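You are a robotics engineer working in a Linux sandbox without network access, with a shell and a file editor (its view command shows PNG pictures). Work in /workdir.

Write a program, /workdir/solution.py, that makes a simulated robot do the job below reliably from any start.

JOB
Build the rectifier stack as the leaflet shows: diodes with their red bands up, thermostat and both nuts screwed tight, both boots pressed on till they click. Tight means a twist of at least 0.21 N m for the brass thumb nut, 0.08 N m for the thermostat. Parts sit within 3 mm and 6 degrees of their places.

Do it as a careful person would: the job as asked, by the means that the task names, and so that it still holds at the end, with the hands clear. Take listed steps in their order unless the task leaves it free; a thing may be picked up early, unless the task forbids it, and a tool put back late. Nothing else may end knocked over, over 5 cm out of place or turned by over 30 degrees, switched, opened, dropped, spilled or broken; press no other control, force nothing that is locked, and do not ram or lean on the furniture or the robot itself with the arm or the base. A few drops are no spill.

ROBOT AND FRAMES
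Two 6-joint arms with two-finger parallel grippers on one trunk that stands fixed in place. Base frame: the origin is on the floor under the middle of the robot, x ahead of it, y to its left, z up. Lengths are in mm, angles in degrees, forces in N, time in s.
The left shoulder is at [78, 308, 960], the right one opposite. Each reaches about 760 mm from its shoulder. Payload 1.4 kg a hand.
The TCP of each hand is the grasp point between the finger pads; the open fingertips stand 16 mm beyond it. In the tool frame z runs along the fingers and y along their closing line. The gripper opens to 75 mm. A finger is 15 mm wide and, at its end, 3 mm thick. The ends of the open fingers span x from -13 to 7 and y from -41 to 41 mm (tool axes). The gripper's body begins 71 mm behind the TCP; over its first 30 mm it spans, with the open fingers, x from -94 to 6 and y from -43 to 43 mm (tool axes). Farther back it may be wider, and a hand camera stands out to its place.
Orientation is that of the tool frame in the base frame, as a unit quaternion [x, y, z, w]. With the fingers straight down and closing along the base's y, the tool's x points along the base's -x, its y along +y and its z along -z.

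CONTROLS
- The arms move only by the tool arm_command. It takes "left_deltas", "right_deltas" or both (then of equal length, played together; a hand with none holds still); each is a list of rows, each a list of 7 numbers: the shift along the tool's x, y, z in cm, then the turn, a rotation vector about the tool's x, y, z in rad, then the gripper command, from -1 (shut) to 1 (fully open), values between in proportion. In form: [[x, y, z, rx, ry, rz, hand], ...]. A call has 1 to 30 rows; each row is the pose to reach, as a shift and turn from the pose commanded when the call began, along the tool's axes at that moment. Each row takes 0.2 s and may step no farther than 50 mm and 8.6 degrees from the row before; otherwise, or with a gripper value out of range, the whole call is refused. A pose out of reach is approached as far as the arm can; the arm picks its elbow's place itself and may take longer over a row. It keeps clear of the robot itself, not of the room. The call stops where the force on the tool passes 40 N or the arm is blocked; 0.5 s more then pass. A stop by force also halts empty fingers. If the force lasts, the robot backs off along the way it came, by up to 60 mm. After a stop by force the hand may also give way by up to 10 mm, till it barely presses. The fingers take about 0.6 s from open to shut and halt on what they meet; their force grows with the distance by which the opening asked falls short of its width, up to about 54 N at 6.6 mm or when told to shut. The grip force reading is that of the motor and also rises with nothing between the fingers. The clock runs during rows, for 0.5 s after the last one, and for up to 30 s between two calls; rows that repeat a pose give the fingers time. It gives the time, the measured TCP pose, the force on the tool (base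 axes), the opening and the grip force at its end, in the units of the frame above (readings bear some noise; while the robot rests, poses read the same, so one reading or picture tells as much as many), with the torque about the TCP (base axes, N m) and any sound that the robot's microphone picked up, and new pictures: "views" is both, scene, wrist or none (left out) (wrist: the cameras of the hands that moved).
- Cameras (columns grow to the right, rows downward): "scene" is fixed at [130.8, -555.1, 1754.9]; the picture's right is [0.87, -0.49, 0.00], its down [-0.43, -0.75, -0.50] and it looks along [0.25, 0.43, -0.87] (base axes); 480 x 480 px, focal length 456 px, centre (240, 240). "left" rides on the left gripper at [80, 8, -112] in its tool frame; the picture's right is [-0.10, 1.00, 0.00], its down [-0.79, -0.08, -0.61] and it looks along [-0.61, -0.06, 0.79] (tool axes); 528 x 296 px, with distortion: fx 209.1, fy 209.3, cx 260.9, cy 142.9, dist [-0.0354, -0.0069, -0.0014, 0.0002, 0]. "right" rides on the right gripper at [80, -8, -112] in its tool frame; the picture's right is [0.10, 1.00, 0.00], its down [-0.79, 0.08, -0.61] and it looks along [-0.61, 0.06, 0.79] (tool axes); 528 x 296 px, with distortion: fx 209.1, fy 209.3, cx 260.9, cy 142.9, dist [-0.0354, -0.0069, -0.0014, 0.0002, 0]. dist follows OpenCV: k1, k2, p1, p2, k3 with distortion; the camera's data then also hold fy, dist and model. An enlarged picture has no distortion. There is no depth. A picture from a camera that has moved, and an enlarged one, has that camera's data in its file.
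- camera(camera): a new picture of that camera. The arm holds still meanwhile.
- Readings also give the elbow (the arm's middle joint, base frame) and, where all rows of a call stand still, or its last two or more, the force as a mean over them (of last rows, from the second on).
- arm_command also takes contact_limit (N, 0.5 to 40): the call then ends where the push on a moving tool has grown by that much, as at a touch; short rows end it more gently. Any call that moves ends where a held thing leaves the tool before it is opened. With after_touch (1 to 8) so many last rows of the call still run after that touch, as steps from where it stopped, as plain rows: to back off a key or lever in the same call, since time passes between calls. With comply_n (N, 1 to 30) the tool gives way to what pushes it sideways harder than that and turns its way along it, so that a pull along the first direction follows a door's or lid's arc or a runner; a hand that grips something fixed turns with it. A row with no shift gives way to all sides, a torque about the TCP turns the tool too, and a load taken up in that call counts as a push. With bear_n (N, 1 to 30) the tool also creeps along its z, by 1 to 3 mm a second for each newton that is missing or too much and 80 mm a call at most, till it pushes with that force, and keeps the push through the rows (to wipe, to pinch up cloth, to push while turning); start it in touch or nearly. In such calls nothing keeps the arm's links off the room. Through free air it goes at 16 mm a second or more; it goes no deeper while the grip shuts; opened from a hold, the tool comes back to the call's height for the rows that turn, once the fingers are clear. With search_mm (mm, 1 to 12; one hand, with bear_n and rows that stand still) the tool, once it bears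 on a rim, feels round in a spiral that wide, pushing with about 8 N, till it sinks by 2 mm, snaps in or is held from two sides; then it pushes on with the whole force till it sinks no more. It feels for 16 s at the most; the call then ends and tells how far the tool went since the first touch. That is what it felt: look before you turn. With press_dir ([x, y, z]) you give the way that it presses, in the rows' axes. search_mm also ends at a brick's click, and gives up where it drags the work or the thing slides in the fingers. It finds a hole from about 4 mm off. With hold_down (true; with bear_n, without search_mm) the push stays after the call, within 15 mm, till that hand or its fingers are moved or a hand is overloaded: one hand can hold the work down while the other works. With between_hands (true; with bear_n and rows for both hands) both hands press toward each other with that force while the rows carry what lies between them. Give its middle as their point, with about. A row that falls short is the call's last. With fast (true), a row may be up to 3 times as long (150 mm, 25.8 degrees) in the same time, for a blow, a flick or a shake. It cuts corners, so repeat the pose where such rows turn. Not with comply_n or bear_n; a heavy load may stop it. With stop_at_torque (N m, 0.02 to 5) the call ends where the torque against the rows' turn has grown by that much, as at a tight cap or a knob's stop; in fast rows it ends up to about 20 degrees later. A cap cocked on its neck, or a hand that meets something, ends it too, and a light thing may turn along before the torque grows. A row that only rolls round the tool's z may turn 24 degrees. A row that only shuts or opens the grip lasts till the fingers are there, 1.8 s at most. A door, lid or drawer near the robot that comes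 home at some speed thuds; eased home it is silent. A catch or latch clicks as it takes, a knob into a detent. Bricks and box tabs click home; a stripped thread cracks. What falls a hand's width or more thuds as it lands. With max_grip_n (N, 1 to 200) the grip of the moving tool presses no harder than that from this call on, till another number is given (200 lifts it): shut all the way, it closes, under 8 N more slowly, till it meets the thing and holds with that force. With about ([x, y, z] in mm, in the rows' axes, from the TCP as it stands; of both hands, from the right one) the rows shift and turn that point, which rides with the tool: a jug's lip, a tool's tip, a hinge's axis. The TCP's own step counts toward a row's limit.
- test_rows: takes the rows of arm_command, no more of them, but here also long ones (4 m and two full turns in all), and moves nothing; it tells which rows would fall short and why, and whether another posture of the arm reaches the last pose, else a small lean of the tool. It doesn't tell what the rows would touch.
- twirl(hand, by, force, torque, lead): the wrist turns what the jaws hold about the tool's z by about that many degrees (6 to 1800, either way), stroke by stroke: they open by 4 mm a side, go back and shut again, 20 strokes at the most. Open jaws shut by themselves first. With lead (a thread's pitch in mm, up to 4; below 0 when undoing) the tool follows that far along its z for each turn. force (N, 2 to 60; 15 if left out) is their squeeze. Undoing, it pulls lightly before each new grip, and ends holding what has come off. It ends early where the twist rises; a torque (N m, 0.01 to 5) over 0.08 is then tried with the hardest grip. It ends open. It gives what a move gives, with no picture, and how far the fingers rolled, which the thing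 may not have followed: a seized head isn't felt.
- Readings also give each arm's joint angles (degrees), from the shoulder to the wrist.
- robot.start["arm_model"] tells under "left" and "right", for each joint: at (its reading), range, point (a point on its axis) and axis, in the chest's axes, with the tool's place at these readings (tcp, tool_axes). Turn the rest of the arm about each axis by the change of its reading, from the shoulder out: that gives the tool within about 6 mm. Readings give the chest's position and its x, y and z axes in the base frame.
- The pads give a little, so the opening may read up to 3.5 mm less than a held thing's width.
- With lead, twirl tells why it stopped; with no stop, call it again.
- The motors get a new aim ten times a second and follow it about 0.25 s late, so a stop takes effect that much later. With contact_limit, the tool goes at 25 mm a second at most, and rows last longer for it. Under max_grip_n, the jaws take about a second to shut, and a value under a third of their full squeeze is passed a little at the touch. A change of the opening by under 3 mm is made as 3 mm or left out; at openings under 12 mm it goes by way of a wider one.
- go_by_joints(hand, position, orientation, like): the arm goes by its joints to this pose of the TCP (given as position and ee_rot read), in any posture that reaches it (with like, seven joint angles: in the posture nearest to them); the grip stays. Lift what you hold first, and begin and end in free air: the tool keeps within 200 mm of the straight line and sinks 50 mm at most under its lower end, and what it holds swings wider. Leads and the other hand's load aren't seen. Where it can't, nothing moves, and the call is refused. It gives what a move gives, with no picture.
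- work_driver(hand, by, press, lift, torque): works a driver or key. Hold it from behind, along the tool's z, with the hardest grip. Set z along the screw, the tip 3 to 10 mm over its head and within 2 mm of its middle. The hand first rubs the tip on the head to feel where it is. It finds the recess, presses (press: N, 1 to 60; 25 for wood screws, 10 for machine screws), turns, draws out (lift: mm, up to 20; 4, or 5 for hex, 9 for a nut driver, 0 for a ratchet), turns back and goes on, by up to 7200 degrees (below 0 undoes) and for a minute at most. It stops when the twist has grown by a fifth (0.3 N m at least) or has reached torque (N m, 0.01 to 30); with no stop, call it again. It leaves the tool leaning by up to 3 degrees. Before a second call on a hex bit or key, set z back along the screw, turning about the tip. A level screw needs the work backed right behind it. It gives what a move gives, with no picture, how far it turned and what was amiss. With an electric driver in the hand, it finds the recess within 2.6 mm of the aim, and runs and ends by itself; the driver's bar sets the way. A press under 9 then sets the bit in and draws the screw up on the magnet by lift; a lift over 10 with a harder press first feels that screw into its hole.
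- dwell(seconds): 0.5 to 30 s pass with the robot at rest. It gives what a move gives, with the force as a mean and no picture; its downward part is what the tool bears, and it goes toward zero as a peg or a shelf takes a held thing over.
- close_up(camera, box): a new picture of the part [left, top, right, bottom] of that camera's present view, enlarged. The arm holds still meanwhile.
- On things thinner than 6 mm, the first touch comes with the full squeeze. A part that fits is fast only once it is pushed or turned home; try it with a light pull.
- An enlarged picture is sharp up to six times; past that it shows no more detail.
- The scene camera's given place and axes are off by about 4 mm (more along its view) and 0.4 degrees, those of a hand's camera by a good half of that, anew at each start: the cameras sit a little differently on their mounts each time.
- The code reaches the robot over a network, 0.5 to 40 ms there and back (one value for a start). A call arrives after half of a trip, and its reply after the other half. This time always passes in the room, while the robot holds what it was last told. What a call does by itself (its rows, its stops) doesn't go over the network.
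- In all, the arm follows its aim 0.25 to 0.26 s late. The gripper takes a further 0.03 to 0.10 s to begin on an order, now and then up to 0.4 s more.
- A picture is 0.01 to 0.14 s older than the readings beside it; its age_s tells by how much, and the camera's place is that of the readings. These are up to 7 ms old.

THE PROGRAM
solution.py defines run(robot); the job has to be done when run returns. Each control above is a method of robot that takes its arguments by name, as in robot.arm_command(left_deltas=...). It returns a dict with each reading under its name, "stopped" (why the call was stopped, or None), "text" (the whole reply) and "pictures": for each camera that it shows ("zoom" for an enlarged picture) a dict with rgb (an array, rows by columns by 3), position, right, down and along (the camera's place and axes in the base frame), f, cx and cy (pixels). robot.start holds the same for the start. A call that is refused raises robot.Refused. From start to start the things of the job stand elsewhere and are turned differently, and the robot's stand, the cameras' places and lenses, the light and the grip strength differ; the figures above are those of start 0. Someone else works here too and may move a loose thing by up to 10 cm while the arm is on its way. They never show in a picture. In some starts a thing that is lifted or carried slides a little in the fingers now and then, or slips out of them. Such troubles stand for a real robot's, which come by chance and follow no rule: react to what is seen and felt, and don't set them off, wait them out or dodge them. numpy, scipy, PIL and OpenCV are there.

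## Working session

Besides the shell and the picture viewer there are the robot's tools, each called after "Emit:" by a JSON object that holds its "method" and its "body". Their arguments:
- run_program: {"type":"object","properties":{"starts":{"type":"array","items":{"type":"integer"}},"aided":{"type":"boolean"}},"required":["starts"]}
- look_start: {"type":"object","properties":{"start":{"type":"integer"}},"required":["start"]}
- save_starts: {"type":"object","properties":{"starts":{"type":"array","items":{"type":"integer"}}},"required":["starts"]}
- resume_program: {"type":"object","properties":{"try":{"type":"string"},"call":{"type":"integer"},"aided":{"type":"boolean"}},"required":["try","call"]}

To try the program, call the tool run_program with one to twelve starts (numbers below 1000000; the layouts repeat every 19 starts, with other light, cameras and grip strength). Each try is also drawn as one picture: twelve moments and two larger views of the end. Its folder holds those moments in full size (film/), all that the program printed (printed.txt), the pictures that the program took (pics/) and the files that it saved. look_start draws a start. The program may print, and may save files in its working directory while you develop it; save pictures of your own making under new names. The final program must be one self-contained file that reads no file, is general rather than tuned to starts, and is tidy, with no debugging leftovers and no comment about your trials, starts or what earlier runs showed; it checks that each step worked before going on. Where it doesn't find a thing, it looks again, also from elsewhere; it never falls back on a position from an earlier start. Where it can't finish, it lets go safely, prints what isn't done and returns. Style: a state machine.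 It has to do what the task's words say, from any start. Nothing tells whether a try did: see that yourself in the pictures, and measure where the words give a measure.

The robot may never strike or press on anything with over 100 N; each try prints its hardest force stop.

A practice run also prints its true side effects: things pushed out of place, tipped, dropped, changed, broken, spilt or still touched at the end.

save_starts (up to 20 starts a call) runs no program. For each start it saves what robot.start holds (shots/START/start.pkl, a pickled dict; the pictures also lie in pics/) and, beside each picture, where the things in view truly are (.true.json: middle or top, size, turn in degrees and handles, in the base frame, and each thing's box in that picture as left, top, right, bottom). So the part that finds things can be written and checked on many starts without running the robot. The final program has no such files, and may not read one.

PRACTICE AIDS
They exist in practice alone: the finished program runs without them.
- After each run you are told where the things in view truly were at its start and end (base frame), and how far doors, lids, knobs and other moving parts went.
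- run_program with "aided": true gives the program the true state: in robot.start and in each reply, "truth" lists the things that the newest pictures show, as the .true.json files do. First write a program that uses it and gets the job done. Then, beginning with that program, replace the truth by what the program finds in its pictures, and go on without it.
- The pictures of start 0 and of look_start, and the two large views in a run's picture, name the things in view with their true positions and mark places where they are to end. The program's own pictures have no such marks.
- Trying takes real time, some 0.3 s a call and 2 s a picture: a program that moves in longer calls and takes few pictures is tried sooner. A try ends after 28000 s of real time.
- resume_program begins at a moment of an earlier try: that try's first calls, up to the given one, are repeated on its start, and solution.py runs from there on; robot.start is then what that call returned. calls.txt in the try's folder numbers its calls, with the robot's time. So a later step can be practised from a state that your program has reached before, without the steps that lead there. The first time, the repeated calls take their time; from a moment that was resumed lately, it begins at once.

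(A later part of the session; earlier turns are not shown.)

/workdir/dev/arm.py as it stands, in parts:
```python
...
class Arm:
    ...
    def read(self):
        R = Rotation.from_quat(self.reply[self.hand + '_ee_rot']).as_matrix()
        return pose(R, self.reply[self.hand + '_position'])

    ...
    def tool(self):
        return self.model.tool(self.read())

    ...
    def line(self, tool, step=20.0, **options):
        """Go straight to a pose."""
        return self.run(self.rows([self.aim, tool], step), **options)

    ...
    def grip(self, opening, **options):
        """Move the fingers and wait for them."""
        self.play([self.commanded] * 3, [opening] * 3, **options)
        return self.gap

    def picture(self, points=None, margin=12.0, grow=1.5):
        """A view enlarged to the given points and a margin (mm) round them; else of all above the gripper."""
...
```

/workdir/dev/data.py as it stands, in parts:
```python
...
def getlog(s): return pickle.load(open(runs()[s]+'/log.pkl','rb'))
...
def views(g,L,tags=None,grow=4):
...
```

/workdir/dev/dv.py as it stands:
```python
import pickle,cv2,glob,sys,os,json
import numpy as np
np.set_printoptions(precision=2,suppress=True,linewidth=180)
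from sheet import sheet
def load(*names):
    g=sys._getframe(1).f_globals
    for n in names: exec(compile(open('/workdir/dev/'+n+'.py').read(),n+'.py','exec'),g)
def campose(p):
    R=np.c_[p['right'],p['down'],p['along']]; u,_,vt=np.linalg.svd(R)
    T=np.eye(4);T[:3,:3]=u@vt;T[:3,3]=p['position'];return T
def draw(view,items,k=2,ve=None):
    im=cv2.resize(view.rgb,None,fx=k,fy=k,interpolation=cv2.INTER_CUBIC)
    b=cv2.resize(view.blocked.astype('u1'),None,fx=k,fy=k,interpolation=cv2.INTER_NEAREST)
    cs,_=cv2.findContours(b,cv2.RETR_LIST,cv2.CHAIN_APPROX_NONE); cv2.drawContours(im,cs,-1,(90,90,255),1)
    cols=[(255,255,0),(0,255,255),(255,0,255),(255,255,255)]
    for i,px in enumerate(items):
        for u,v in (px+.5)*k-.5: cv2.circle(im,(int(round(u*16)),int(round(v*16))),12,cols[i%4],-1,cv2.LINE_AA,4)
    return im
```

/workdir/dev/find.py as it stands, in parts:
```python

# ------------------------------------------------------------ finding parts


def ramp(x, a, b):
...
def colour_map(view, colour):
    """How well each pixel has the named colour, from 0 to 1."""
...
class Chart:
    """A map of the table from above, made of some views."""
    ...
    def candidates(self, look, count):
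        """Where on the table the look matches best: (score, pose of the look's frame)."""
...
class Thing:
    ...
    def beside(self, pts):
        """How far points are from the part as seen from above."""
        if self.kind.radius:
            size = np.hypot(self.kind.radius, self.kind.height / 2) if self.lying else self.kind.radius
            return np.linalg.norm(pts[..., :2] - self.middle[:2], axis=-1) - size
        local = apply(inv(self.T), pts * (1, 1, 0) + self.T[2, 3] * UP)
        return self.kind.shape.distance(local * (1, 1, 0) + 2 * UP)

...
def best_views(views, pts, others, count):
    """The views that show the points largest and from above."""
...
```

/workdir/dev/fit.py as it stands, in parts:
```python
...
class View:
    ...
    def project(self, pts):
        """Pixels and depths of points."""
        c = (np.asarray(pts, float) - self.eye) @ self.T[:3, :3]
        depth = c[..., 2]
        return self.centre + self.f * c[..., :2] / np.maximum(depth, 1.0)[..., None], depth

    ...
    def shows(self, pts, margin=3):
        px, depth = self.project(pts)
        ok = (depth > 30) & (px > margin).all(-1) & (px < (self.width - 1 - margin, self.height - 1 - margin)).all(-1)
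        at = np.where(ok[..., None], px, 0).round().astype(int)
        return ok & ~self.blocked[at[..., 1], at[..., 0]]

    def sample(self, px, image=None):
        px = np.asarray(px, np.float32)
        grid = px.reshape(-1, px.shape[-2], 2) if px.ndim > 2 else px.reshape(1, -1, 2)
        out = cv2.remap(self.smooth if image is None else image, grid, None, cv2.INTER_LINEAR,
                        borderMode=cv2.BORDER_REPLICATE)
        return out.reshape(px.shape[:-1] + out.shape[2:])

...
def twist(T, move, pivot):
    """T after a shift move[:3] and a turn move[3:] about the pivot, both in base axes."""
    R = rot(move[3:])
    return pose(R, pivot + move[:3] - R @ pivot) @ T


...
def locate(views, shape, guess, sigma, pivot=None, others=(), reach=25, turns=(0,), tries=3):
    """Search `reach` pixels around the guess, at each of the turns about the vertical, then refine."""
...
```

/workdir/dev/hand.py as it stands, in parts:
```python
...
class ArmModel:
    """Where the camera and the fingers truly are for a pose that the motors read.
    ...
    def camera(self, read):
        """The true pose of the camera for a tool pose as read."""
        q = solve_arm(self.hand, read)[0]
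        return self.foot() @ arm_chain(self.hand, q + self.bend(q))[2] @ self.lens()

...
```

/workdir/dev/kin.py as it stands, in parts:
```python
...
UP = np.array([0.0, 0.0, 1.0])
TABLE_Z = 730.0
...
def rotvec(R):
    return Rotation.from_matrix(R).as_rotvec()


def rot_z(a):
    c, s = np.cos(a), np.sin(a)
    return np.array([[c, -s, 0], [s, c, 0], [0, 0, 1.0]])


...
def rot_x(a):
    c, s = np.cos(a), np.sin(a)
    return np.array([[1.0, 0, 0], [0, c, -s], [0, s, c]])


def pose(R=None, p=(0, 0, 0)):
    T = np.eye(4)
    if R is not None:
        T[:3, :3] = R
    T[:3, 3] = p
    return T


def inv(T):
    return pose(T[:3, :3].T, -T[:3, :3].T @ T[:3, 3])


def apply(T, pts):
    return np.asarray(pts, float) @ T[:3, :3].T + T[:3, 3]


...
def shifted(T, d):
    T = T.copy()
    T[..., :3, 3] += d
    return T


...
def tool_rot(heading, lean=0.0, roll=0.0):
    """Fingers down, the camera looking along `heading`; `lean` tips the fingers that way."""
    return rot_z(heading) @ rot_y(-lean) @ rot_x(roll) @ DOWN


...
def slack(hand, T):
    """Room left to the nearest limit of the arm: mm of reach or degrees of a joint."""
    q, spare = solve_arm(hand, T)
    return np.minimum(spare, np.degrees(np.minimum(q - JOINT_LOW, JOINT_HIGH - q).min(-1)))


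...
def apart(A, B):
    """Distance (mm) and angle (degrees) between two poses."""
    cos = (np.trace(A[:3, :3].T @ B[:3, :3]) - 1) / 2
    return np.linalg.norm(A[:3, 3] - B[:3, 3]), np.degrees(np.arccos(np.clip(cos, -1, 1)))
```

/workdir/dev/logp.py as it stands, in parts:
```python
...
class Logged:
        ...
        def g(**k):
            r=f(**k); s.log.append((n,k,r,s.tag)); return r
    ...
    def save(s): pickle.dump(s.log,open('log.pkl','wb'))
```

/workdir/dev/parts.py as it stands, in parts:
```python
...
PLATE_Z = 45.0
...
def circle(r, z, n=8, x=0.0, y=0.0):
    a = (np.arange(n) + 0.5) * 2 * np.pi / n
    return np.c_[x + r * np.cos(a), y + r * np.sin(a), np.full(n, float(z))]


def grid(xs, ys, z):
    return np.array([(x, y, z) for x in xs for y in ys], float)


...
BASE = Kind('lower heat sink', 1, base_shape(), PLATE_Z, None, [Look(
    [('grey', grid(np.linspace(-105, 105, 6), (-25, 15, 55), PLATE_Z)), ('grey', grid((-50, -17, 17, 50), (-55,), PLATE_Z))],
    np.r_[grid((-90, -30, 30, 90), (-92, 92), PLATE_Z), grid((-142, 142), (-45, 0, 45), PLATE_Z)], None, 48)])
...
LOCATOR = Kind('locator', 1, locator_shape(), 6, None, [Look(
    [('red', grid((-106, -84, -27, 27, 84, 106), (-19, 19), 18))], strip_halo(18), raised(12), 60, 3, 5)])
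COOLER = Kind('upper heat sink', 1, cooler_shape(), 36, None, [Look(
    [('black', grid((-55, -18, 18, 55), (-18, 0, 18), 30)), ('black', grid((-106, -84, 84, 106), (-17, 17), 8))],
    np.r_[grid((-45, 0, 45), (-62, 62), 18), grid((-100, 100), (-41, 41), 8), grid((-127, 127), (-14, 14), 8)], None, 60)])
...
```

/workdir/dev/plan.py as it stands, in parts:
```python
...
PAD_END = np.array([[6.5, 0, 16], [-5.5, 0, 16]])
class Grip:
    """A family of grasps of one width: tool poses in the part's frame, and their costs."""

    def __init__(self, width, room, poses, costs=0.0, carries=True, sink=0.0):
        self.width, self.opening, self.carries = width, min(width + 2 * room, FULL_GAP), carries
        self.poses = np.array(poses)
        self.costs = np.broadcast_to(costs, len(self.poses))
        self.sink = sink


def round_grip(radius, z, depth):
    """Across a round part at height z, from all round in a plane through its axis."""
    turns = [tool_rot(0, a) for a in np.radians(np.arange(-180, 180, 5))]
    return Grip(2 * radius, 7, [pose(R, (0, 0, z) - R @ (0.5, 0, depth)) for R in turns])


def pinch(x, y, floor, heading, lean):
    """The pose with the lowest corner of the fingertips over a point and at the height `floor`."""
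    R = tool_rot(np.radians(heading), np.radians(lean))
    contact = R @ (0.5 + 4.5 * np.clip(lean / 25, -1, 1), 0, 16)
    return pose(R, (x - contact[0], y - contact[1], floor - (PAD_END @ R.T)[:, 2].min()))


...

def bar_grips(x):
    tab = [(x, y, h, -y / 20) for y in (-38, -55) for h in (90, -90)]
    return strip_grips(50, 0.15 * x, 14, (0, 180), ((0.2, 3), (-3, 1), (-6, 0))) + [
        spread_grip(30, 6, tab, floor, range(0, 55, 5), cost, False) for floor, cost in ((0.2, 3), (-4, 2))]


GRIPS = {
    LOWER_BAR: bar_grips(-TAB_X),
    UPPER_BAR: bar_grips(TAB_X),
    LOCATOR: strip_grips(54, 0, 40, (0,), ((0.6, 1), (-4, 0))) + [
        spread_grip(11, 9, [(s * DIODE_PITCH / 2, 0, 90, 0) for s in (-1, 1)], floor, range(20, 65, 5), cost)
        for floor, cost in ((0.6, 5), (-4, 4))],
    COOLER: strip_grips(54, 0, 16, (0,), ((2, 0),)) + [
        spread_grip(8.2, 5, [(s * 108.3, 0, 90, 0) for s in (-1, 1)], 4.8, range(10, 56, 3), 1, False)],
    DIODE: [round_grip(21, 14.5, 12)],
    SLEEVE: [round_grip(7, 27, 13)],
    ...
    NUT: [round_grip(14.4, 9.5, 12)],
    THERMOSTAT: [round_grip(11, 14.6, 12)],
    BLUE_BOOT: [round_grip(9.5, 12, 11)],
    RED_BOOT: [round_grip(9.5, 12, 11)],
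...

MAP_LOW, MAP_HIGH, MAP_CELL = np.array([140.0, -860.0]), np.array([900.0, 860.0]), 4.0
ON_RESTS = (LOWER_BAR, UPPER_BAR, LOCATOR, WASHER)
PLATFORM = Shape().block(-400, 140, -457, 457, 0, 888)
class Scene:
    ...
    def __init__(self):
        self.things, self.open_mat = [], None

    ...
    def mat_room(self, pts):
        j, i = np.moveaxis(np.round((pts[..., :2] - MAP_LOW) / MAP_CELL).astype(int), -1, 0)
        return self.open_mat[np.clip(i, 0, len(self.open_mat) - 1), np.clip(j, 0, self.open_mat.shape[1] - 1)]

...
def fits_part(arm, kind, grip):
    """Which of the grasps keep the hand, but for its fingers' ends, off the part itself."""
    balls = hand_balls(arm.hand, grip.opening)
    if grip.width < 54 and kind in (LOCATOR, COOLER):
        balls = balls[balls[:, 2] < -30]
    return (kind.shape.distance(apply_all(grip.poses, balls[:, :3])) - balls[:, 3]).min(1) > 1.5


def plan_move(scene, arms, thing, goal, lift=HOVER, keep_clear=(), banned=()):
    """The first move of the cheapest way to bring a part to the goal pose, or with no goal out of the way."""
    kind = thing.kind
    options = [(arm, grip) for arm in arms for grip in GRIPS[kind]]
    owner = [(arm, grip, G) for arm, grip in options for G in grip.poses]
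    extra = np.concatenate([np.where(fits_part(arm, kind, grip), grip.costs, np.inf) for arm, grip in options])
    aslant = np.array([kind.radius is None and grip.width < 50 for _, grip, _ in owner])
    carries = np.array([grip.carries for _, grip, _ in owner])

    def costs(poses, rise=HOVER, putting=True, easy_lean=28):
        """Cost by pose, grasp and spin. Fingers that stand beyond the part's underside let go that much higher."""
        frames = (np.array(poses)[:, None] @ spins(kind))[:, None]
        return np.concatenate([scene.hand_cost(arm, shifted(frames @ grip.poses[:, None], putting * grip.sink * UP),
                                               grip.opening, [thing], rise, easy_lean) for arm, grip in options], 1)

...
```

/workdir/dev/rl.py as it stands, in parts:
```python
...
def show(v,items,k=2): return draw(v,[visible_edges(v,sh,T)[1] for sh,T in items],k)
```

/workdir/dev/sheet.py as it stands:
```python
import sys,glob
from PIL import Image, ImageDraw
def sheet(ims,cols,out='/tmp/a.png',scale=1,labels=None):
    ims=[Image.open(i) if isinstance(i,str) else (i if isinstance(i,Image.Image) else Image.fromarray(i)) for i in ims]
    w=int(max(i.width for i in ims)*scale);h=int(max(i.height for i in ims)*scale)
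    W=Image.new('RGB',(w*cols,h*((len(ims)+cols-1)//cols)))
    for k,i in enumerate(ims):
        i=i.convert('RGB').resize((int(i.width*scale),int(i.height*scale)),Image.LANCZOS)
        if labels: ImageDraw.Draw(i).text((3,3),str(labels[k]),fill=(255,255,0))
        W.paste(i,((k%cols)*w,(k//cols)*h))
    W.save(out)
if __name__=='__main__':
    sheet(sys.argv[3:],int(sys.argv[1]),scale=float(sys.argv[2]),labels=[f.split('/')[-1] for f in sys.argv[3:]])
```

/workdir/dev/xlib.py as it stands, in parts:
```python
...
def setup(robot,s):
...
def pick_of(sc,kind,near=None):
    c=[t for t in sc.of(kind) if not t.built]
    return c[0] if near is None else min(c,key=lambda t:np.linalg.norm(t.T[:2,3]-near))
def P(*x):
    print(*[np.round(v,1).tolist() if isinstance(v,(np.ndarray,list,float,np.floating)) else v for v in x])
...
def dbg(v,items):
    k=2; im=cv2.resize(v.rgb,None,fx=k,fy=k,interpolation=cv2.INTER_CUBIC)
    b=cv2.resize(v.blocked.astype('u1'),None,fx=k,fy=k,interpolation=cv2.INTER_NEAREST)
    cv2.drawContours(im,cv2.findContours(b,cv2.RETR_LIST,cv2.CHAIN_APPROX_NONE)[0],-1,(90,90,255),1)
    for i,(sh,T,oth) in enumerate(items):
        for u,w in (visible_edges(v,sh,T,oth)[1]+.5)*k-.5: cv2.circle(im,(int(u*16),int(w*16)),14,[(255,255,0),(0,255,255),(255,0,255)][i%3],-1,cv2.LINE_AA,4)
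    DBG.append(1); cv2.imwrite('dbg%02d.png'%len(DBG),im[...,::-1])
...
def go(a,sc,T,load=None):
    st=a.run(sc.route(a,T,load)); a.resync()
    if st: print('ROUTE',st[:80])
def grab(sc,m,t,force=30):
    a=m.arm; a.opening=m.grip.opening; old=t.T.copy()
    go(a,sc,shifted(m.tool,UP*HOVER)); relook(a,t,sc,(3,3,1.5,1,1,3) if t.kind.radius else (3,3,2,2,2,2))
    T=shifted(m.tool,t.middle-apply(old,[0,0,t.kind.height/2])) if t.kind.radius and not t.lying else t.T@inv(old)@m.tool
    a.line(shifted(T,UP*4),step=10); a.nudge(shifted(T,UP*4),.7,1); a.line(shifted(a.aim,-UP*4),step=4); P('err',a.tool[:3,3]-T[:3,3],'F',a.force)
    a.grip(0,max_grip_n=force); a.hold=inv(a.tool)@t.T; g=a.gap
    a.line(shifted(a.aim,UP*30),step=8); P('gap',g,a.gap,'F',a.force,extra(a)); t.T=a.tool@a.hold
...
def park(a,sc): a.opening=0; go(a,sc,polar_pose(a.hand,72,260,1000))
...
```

View /tmp/a.png

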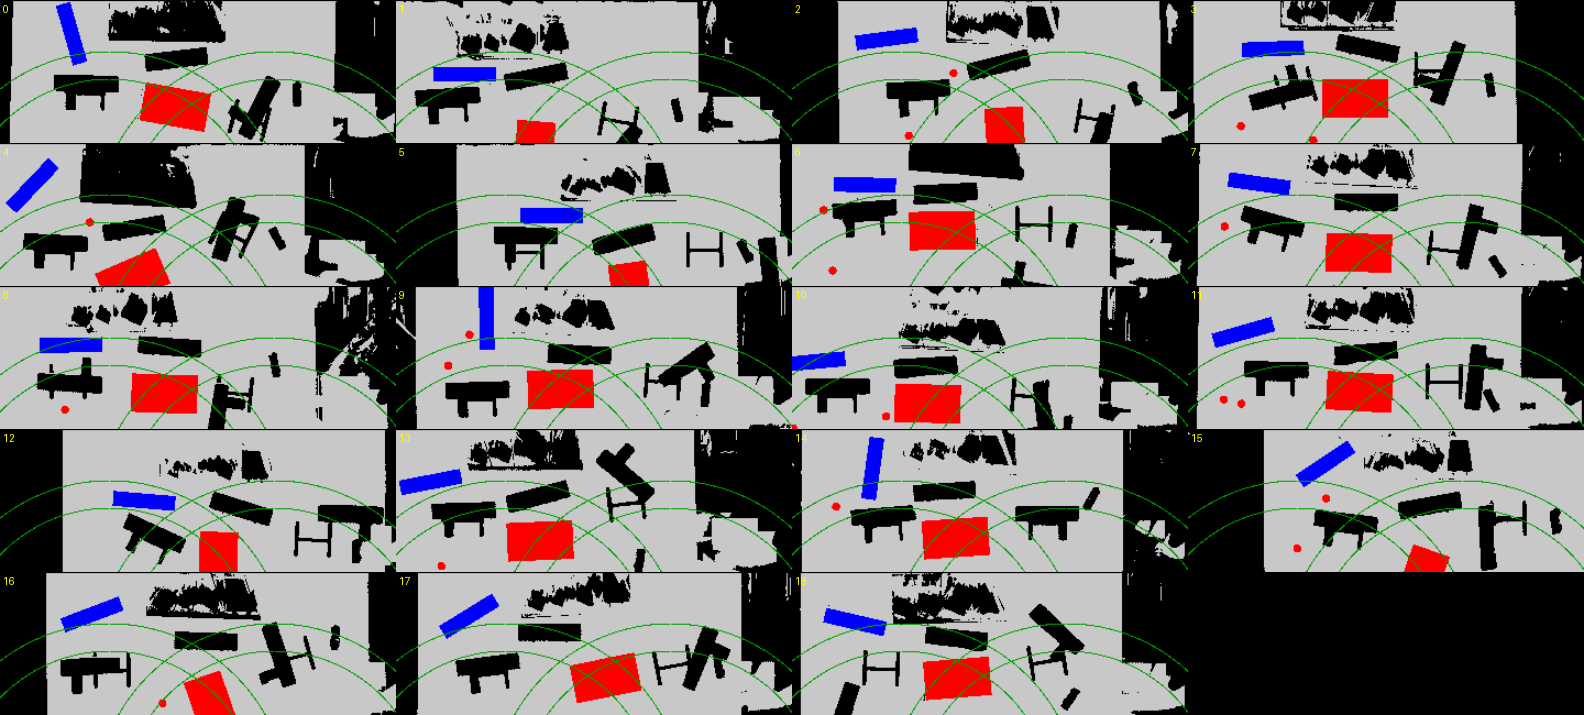

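```bash
cd /workdir/dev; python - <<'E'
s=open('plan.py').read()
s=s.replace('''def bar_grips(x):''','''def tilted_grip(width, top):
    """Across a tall block with one finger low on its side and the other just below its top edge."""
    poses, costs = [], []
    for roll in np.radians((-22, -17, -11, 11, 17, 22)):
        for lean in np.radians(range(0, 50, 5)):
            R = rot_x(roll) @ tool_rot(0, lean)
            low = PAD_END[(PAD_END @ R.T)[:, 2].argmin()]
            for x in (-12, 0, 12):
                poses.append(pose(R, np.array([x, 0, top / 2]) - R @ low))
                costs.append(1 + (roll / 0.25) ** 2 + (x / 14) ** 2)
    return Grip(width + 3, 7, poses, costs, builds=False)


def endwise_grip(length, radius):
    """From end to end of a round part that lies on its side."""
    turns = [rot_x(np.pi / 2) @ rot_x(roll) @ rot_z(yaw) @ tool_rot(0, np.radians(1))
             for roll in np.radians((-15, 0, 15)) for yaw in (0, np.pi)]
    return Grip(length, 9, [pose(R, (0, 0, length / 2) - R @ (0.5, 0, 19 - 0.75 * radius)) for R in turns], 3, builds=False)


def bar_grips(x):''')
s=s.replace("def __init__(self, width, room, poses, costs=0.0, carries=True, sink=0.0):","def __init__(self, width, room, poses, costs=0.0, carries=True, sink=0.0, builds=True):")
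s=s.replace("        self.sink = sink\n","        self.sink, self.builds = sink, builds and carries\n")
s=s.replace("((2, 0),)) + [\n","((2, 0),)) + [\n        tilted_grip(54, 34),\n")
s=s.replace("THERMOSTAT: [round_grip(11, 14.6, 12)]","THERMOSTAT: [round_grip(11, 14.6, 12), endwise_grip(21, 11)]").replace("BOOT: [round_grip(9.5, 12, 11)]","BOOT: [round_grip(9.5, 12, 11), endwise_grip(23, 9.5)]")
s=s.replace("aslant = np.array([kind.radius is None and grip.width < 50 for","aslant = np.array([not grip.builds or kind.radius is None and grip.width < 50 for")
s=s.replace("if grip.width < 54 and kind in (LOCATOR, COOLER):","if grip.width != 54 and kind in (LOCATOR, COOLER):")
open('plan.py','w').write(s)
E
cat > x11.py <<'E'

def run(robot):
    robot=Logged(robot)
    try:
        arms,sc=setup(robot,8); a=arms['left']; t=pick_of(sc,COOLER)
        GRIPS[COOLER]=[g for g in GRIPS[COOLER] if g.carries]
        m=plan_move(sc,[a],t,None); P(m.purpose,m.grip.width,m.cost,'roll',np.degrees(np.arcsin(m.tool[2,1])),'lean',np.degrees(np.arccos(-m.tool[2,2])),a.model.slack(m.tool))
        grab(sc,m,t,200)
        v=a.picture(); tool=v.T@a.model.fingers; T=tool@a.hold
        fits=[locate([v],t.kind.shape,twist(T,np.r_[0,0,0,T[:3,0]*np.radians(r)],t.middle),(4,4,6,5,5,3),t.middle,reach=14) for r in (-20,-10,0,10,20)]
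        f=max(fits,key=lambda f:f.share); P([f.share*100 for f in fits],(inv(T)@f.T)[:3,3],np.degrees(rotvec(T[:3,:3].T@f.T[:3,:3]))); dbg(v,[(t.kind.shape,f.T,())])
        a.line(shifted(a.aim,-UP*29),step=5); a.grip(71); a.line(shifted(a.aim,UP*40)); park(a,sc)
        a=arms['right']; a.opening=0
        pts=grid(np.arange(380,640,4),np.arange(-520,-250,4),TABLE_Z)
        free=(sc.mat_room(pts)==0)&(np.min([t.beside(pts) for t in sc.things],0)>25); pts=pts[free]; p=pts[pts[:,1].argmin()]; p=pts[np.linalg.norm(pts-p,axis=1)<14].mean(0); P('rail',p)
        T=shifted(pinch(p[0],p[1]-22,3,0,20),UP*TABLE_Z); go(a,sc,T); v=a.picture(); dbg(v,[])
        for k in range(2): a.line(shifted(a.aim,(0,16,0)),step=4); P('push',a.tool[:3,3]-T[:3,3],a.force)
        a.line(T); v=a.picture(); dbg(v,[]); a.line(shifted(T,UP*60))
    finally: robot.save()
E
./mk.sh kin.py fit.py parts.py hand.py arm.py find.py plan.py logp.py xlib.py x11.py; python -c "
import pickle;S=pickle.load(open('states.pkl','rb'));print({s:S[s]['calls'] for s in S})"
```

```text
{0: 90, 1: 90, 2: 90, 3: 89, 4: 92, 5: 91, 6: 89, 7: 89, 8: 88, 9: 89, 10: 91, 11: 87, 12: 89, 13: 88, 14: 89, 15: 90, 16: 89, 17: 88, 18: 90}
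```

Emit:
{"method": "resume_program", "body": {"try": "010_start8", "call": 90}}

```text
refused: call: 1 to 88 in that try
```

Emit:
{"method": "resume_program", "body": {"try": "010_start8", "call": 88}}

```text
start 8: the program ran to its end; ended at 172 s after 19 calls; force stops 1, the hardest at 48 N; side effects: none; picture: runs/025_start8/film.png
truly, at the start (base frame, mm): lower heat sink middle [509.0, 96.0, 785.0], turned -92.0 degrees; lower bus bar middle [579.0, 435.0, 752.0], turned 86.0 degrees; upper bus bar middle [420.0, -129.0, 745.0], turned -7.0 degrees; diode locator middle [676.0, 76.0, 745.0], turned -94.0 degrees; disc diode middle [358.0, 384.0, 740.0], turned 31.0 degrees; disc diode middle [334.0, 457.0, 740.0], turned -89.0 degrees; disc diode middle [393.0, 291.0, 740.0], turned 159.0 degrees; upper heat sink middle [685.0, 435.0, 748.0], turned -90.0 degrees; stud sleeve middle [490.0, 277.0, 748.0], turned -1.0 degrees; insulating collar middle [359.0, 123.0, 734.0], turned 114.0 degrees; thrust washer middle [587.0, -310.0, 743.0], turned -81.0 degrees; stud sleeve middle [338.0, -312.0, 748.0], turned -157.0 degrees; insulating collar middle [649.0, -146.0, 734.0], turned -112.0 degrees; thrust washer middle [639.0, -302.0, 743.0], turned -81.0 degrees; blue terminal boot middle [452.0, 457.0, 739.0], turned -83.0 degrees; red terminal boot middle [334.0, 564.0, 739.0], turned -64.0 degrees
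truly, at the end (base frame, mm): lower heat sink middle [509.0, 96.0, 785.0], turned -92.0 degrees; lower bus bar middle [579.0, 435.0, 752.0], turned 86.0 degrees; upper bus bar middle [420.0, -129.0, 745.0], turned -7.0 degrees; diode locator middle [676.0, 76.0, 745.0], turned -94.0 degrees; disc diode middle [358.0, 384.0, 740.0], turned 31.0 degrees; disc diode middle [334.0, 457.0, 740.0], turned -89.0 degrees; disc diode middle [393.0, 291.0, 740.0], turned 159.0 degrees; upper heat sink middle [683.0, 435.0, 748.0], turned -90.0 degrees; stud sleeve middle [490.0, 277.0, 748.0], turned -1.0 degrees; insulating collar middle [359.0, 123.0, 734.0], turned 114.0 degrees; thrust washer middle [587.0, -310.0, 743.0], turned -81.0 degrees; stud sleeve middle [338.0, -312.0, 748.0], turned -157.0 degrees; insulating collar middle [649.0, -146.0, 734.0], turned -112.0 degrees; thrust washer middle [639.0, -302.0, 743.0], turned -81.0 degrees; blue terminal boot middle [452.0, 457.0, 739.0], turned -83.0 degrees; red terminal boot middle [334.0, 564.0, 739.0], turned -64.0 degrees
relay 57 13.2 roll -22.6 lean 37.7 14.3
look upper heat sink 0.7 [-0.5, 2.1, 0.7]
err [-1.6, 0.4, 0.1] F [6.9, 0.5, 3.4]
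gap 58.2 54.5 F [-5.3, -0.9, -4.0] 
[83.9, 83.9, 37.5, 33.0, 31.7] [0.9, -7.8, -0.5] [-16.6, -0.3, 0.7]
rail [632.9, -513.3, 730.0]
push [-47.0, 21.8, 20.2] [-16.0, -6.5, 27.8]
push [-48.4, 23.8, 19.5] [-19.8, -11.1, 28.2]
```

```bash
cd /workdir/dev; python sheet.py 2 0.6 $(ls -d ../runs/*_start8 | tail -1)/dbg0*.png
```

```text
(no output)
```

View /tmp/a.png

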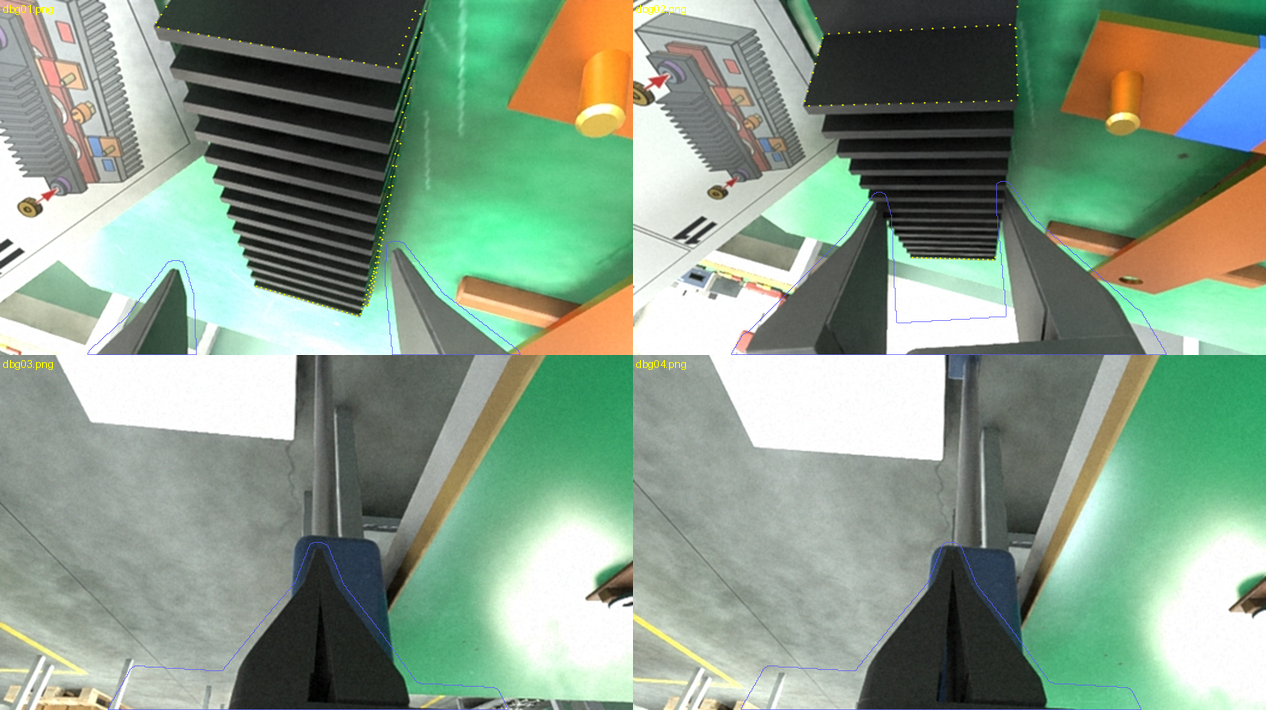

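```bash
cd /workdir/dev; df -h /workdir | tail -1
cat >> find.py <<'E'


def levelled(T, point=(0, 0, PLATE_Z)):
    """The base's pose stood flat on the table, with one of its points kept in place as seen from above."""
    R = rot_z(np.arctan2(T[1, 0], T[0, 0]))
    return pose(R, np.r_[(apply(T, point) - R @ point)[:2], TABLE_Z])


def find_base(views, others=()):
    """The base's pose from views of the table, which may be some centimetres off; None if it doesn't show."""
    chart, best = Chart(views, MAP_LOW, MAP_HIGH, 6), (0.42, None)
    labels = (('blue', circle(8, PLATE_Z, 8, -88.3, -53.3)), ('red', circle(8, PLATE_Z, 8, 88.3, -53.3)))
    for _, frame in chart.candidates(BASE.looks[0], 3):
        for view in best_views(views, apply(frame, BASE.looks[0].halo), (), 3):
            for T in (frame, frame @ pose(rot_z(np.pi))):
                top = apply(T, [0, 0, PLATE_Z])
                reach = 40 * view.f / np.linalg.norm(top - view.eye)
                fit = locate([view], BASE.shape, T, (25, 25, 15, 4, 4, 6), top, others, reach, (-12, -6, 0, 6, 12))
                seen = np.mean([view.sample(view.project(apply(fit.T, pts))[0], colour_map(view, colour)).mean()
                                for colour, pts in labels])
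                best = max(best, (fit.merit * (0.6 + 0.4 * seen), fit.T), key=lambda entry: entry[0])
        if best[0] > 0.55:
            break
    return None if best[1] is None else levelled(best[1])


def white_balance(views, base):
    """The gains that make the base's bare top grey."""
    pts = apply(base, grid((-60, -20, 20, 60), (-25, 15, 55), PLATE_Z))
    colours = np.vstack([view.sample(view.project(pts)[0])[view.shows(pts)] for view in views])
    colours = colours[colours.max(1) < 240] + 1
    if len(colours) < 5:
        return np.ones(3, np.float32)
    return (1 / np.median(colours / colours.mean(1, keepdims=True), 0)).astype(np.float32)
E
python - <<'E'
s=open('plan.py').read()
line="MAP_LOW, MAP_HIGH, MAP_CELL = np.array([140.0, -860.0]), np.array([900.0, 860.0]), 4.0\n"
open('plan.py','w').write(s.replace(line,''))
s=open('find.py').read()
s=s.replace("# ------------------------------------------------------------ finding parts\n","# ------------------------------------------------------------ finding parts\n\n"+line)
s=s.replace("best = max(best, (fit.merit * (0.6 + 0.4 * seen), fit.T), key=lambda entry: entry[0])","best = max(best, (fit.merit * (0.6 + 0.4 * seen), fit.T), key=lambda entry: entry[0])")
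open('find.py','w').write(s)
E
cat > t_base.py <<'E'
from data import *
import time
src=open('find.py').read().replace("return None if best[1] is None else levelled(best[1])","global Q; Q=best[0]\n    return None if best[1] is None else levelled(best[1])")
load('kin','fit','parts','hand','arm'); exec(src)
for s in map(int,sys.argv[1:]):
    L=getlog(s); arms,base,V=views(globals(),L,('near','far'))
    for v in V: v.T=ArmModel(v.arm.hand).camera(v.read)
    t0=time.process_time(); T=find_base(V)
    print(s,None if T is None else '%.2f d%.0f a%.1f'%(Q,*apart(T,base)),'%.0fs'%(time.process_time()-t0),end=' | ',flush=True)
E
(python t_base.py 0 1 2 3 4 5 6 7 8 9 > /tmp/p1.txt 2>&1 &  python t_base.py 10 11 12 13 14 15 16 17 18 > /tmp/p2.txt 2>&1; wait); cat /tmp/p1.txt /tmp/p2.txt
```

```text
/dev/vda        252G  2.7G   79G   4% /
0 0.85 d17 a2.6 1s | 1 0.82 d24 a1.5 1s | 2 0.70 d18 a2.7 1s | 3 0.72 d16 a1.7 1s | 4 0.76 d7 a0.8 1s | 5 0.79 d13 a0.5 1s | 6 0.77 d17 a0.3 1s | 7 0.80 d29 a2.8 1s | 8 0.80 d7 a0.5 1s | 9 0.77 d7 a1.1 1s | 10 0.83 d15 a2.8 1s | 11 0.78 d18 a1.4 1s | 12 0.73 d7 a0.4 1s | 13 0.83 d21 a3.2 1s | 14 0.84 d12 a0.4 1s | 15 0.76 d27 a1.5 1s | 16 0.80 d17 a3.5 1s | 17 0.77 d23 a3.8 1s | 18 0.81 d2 a0.4 1s | 
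```

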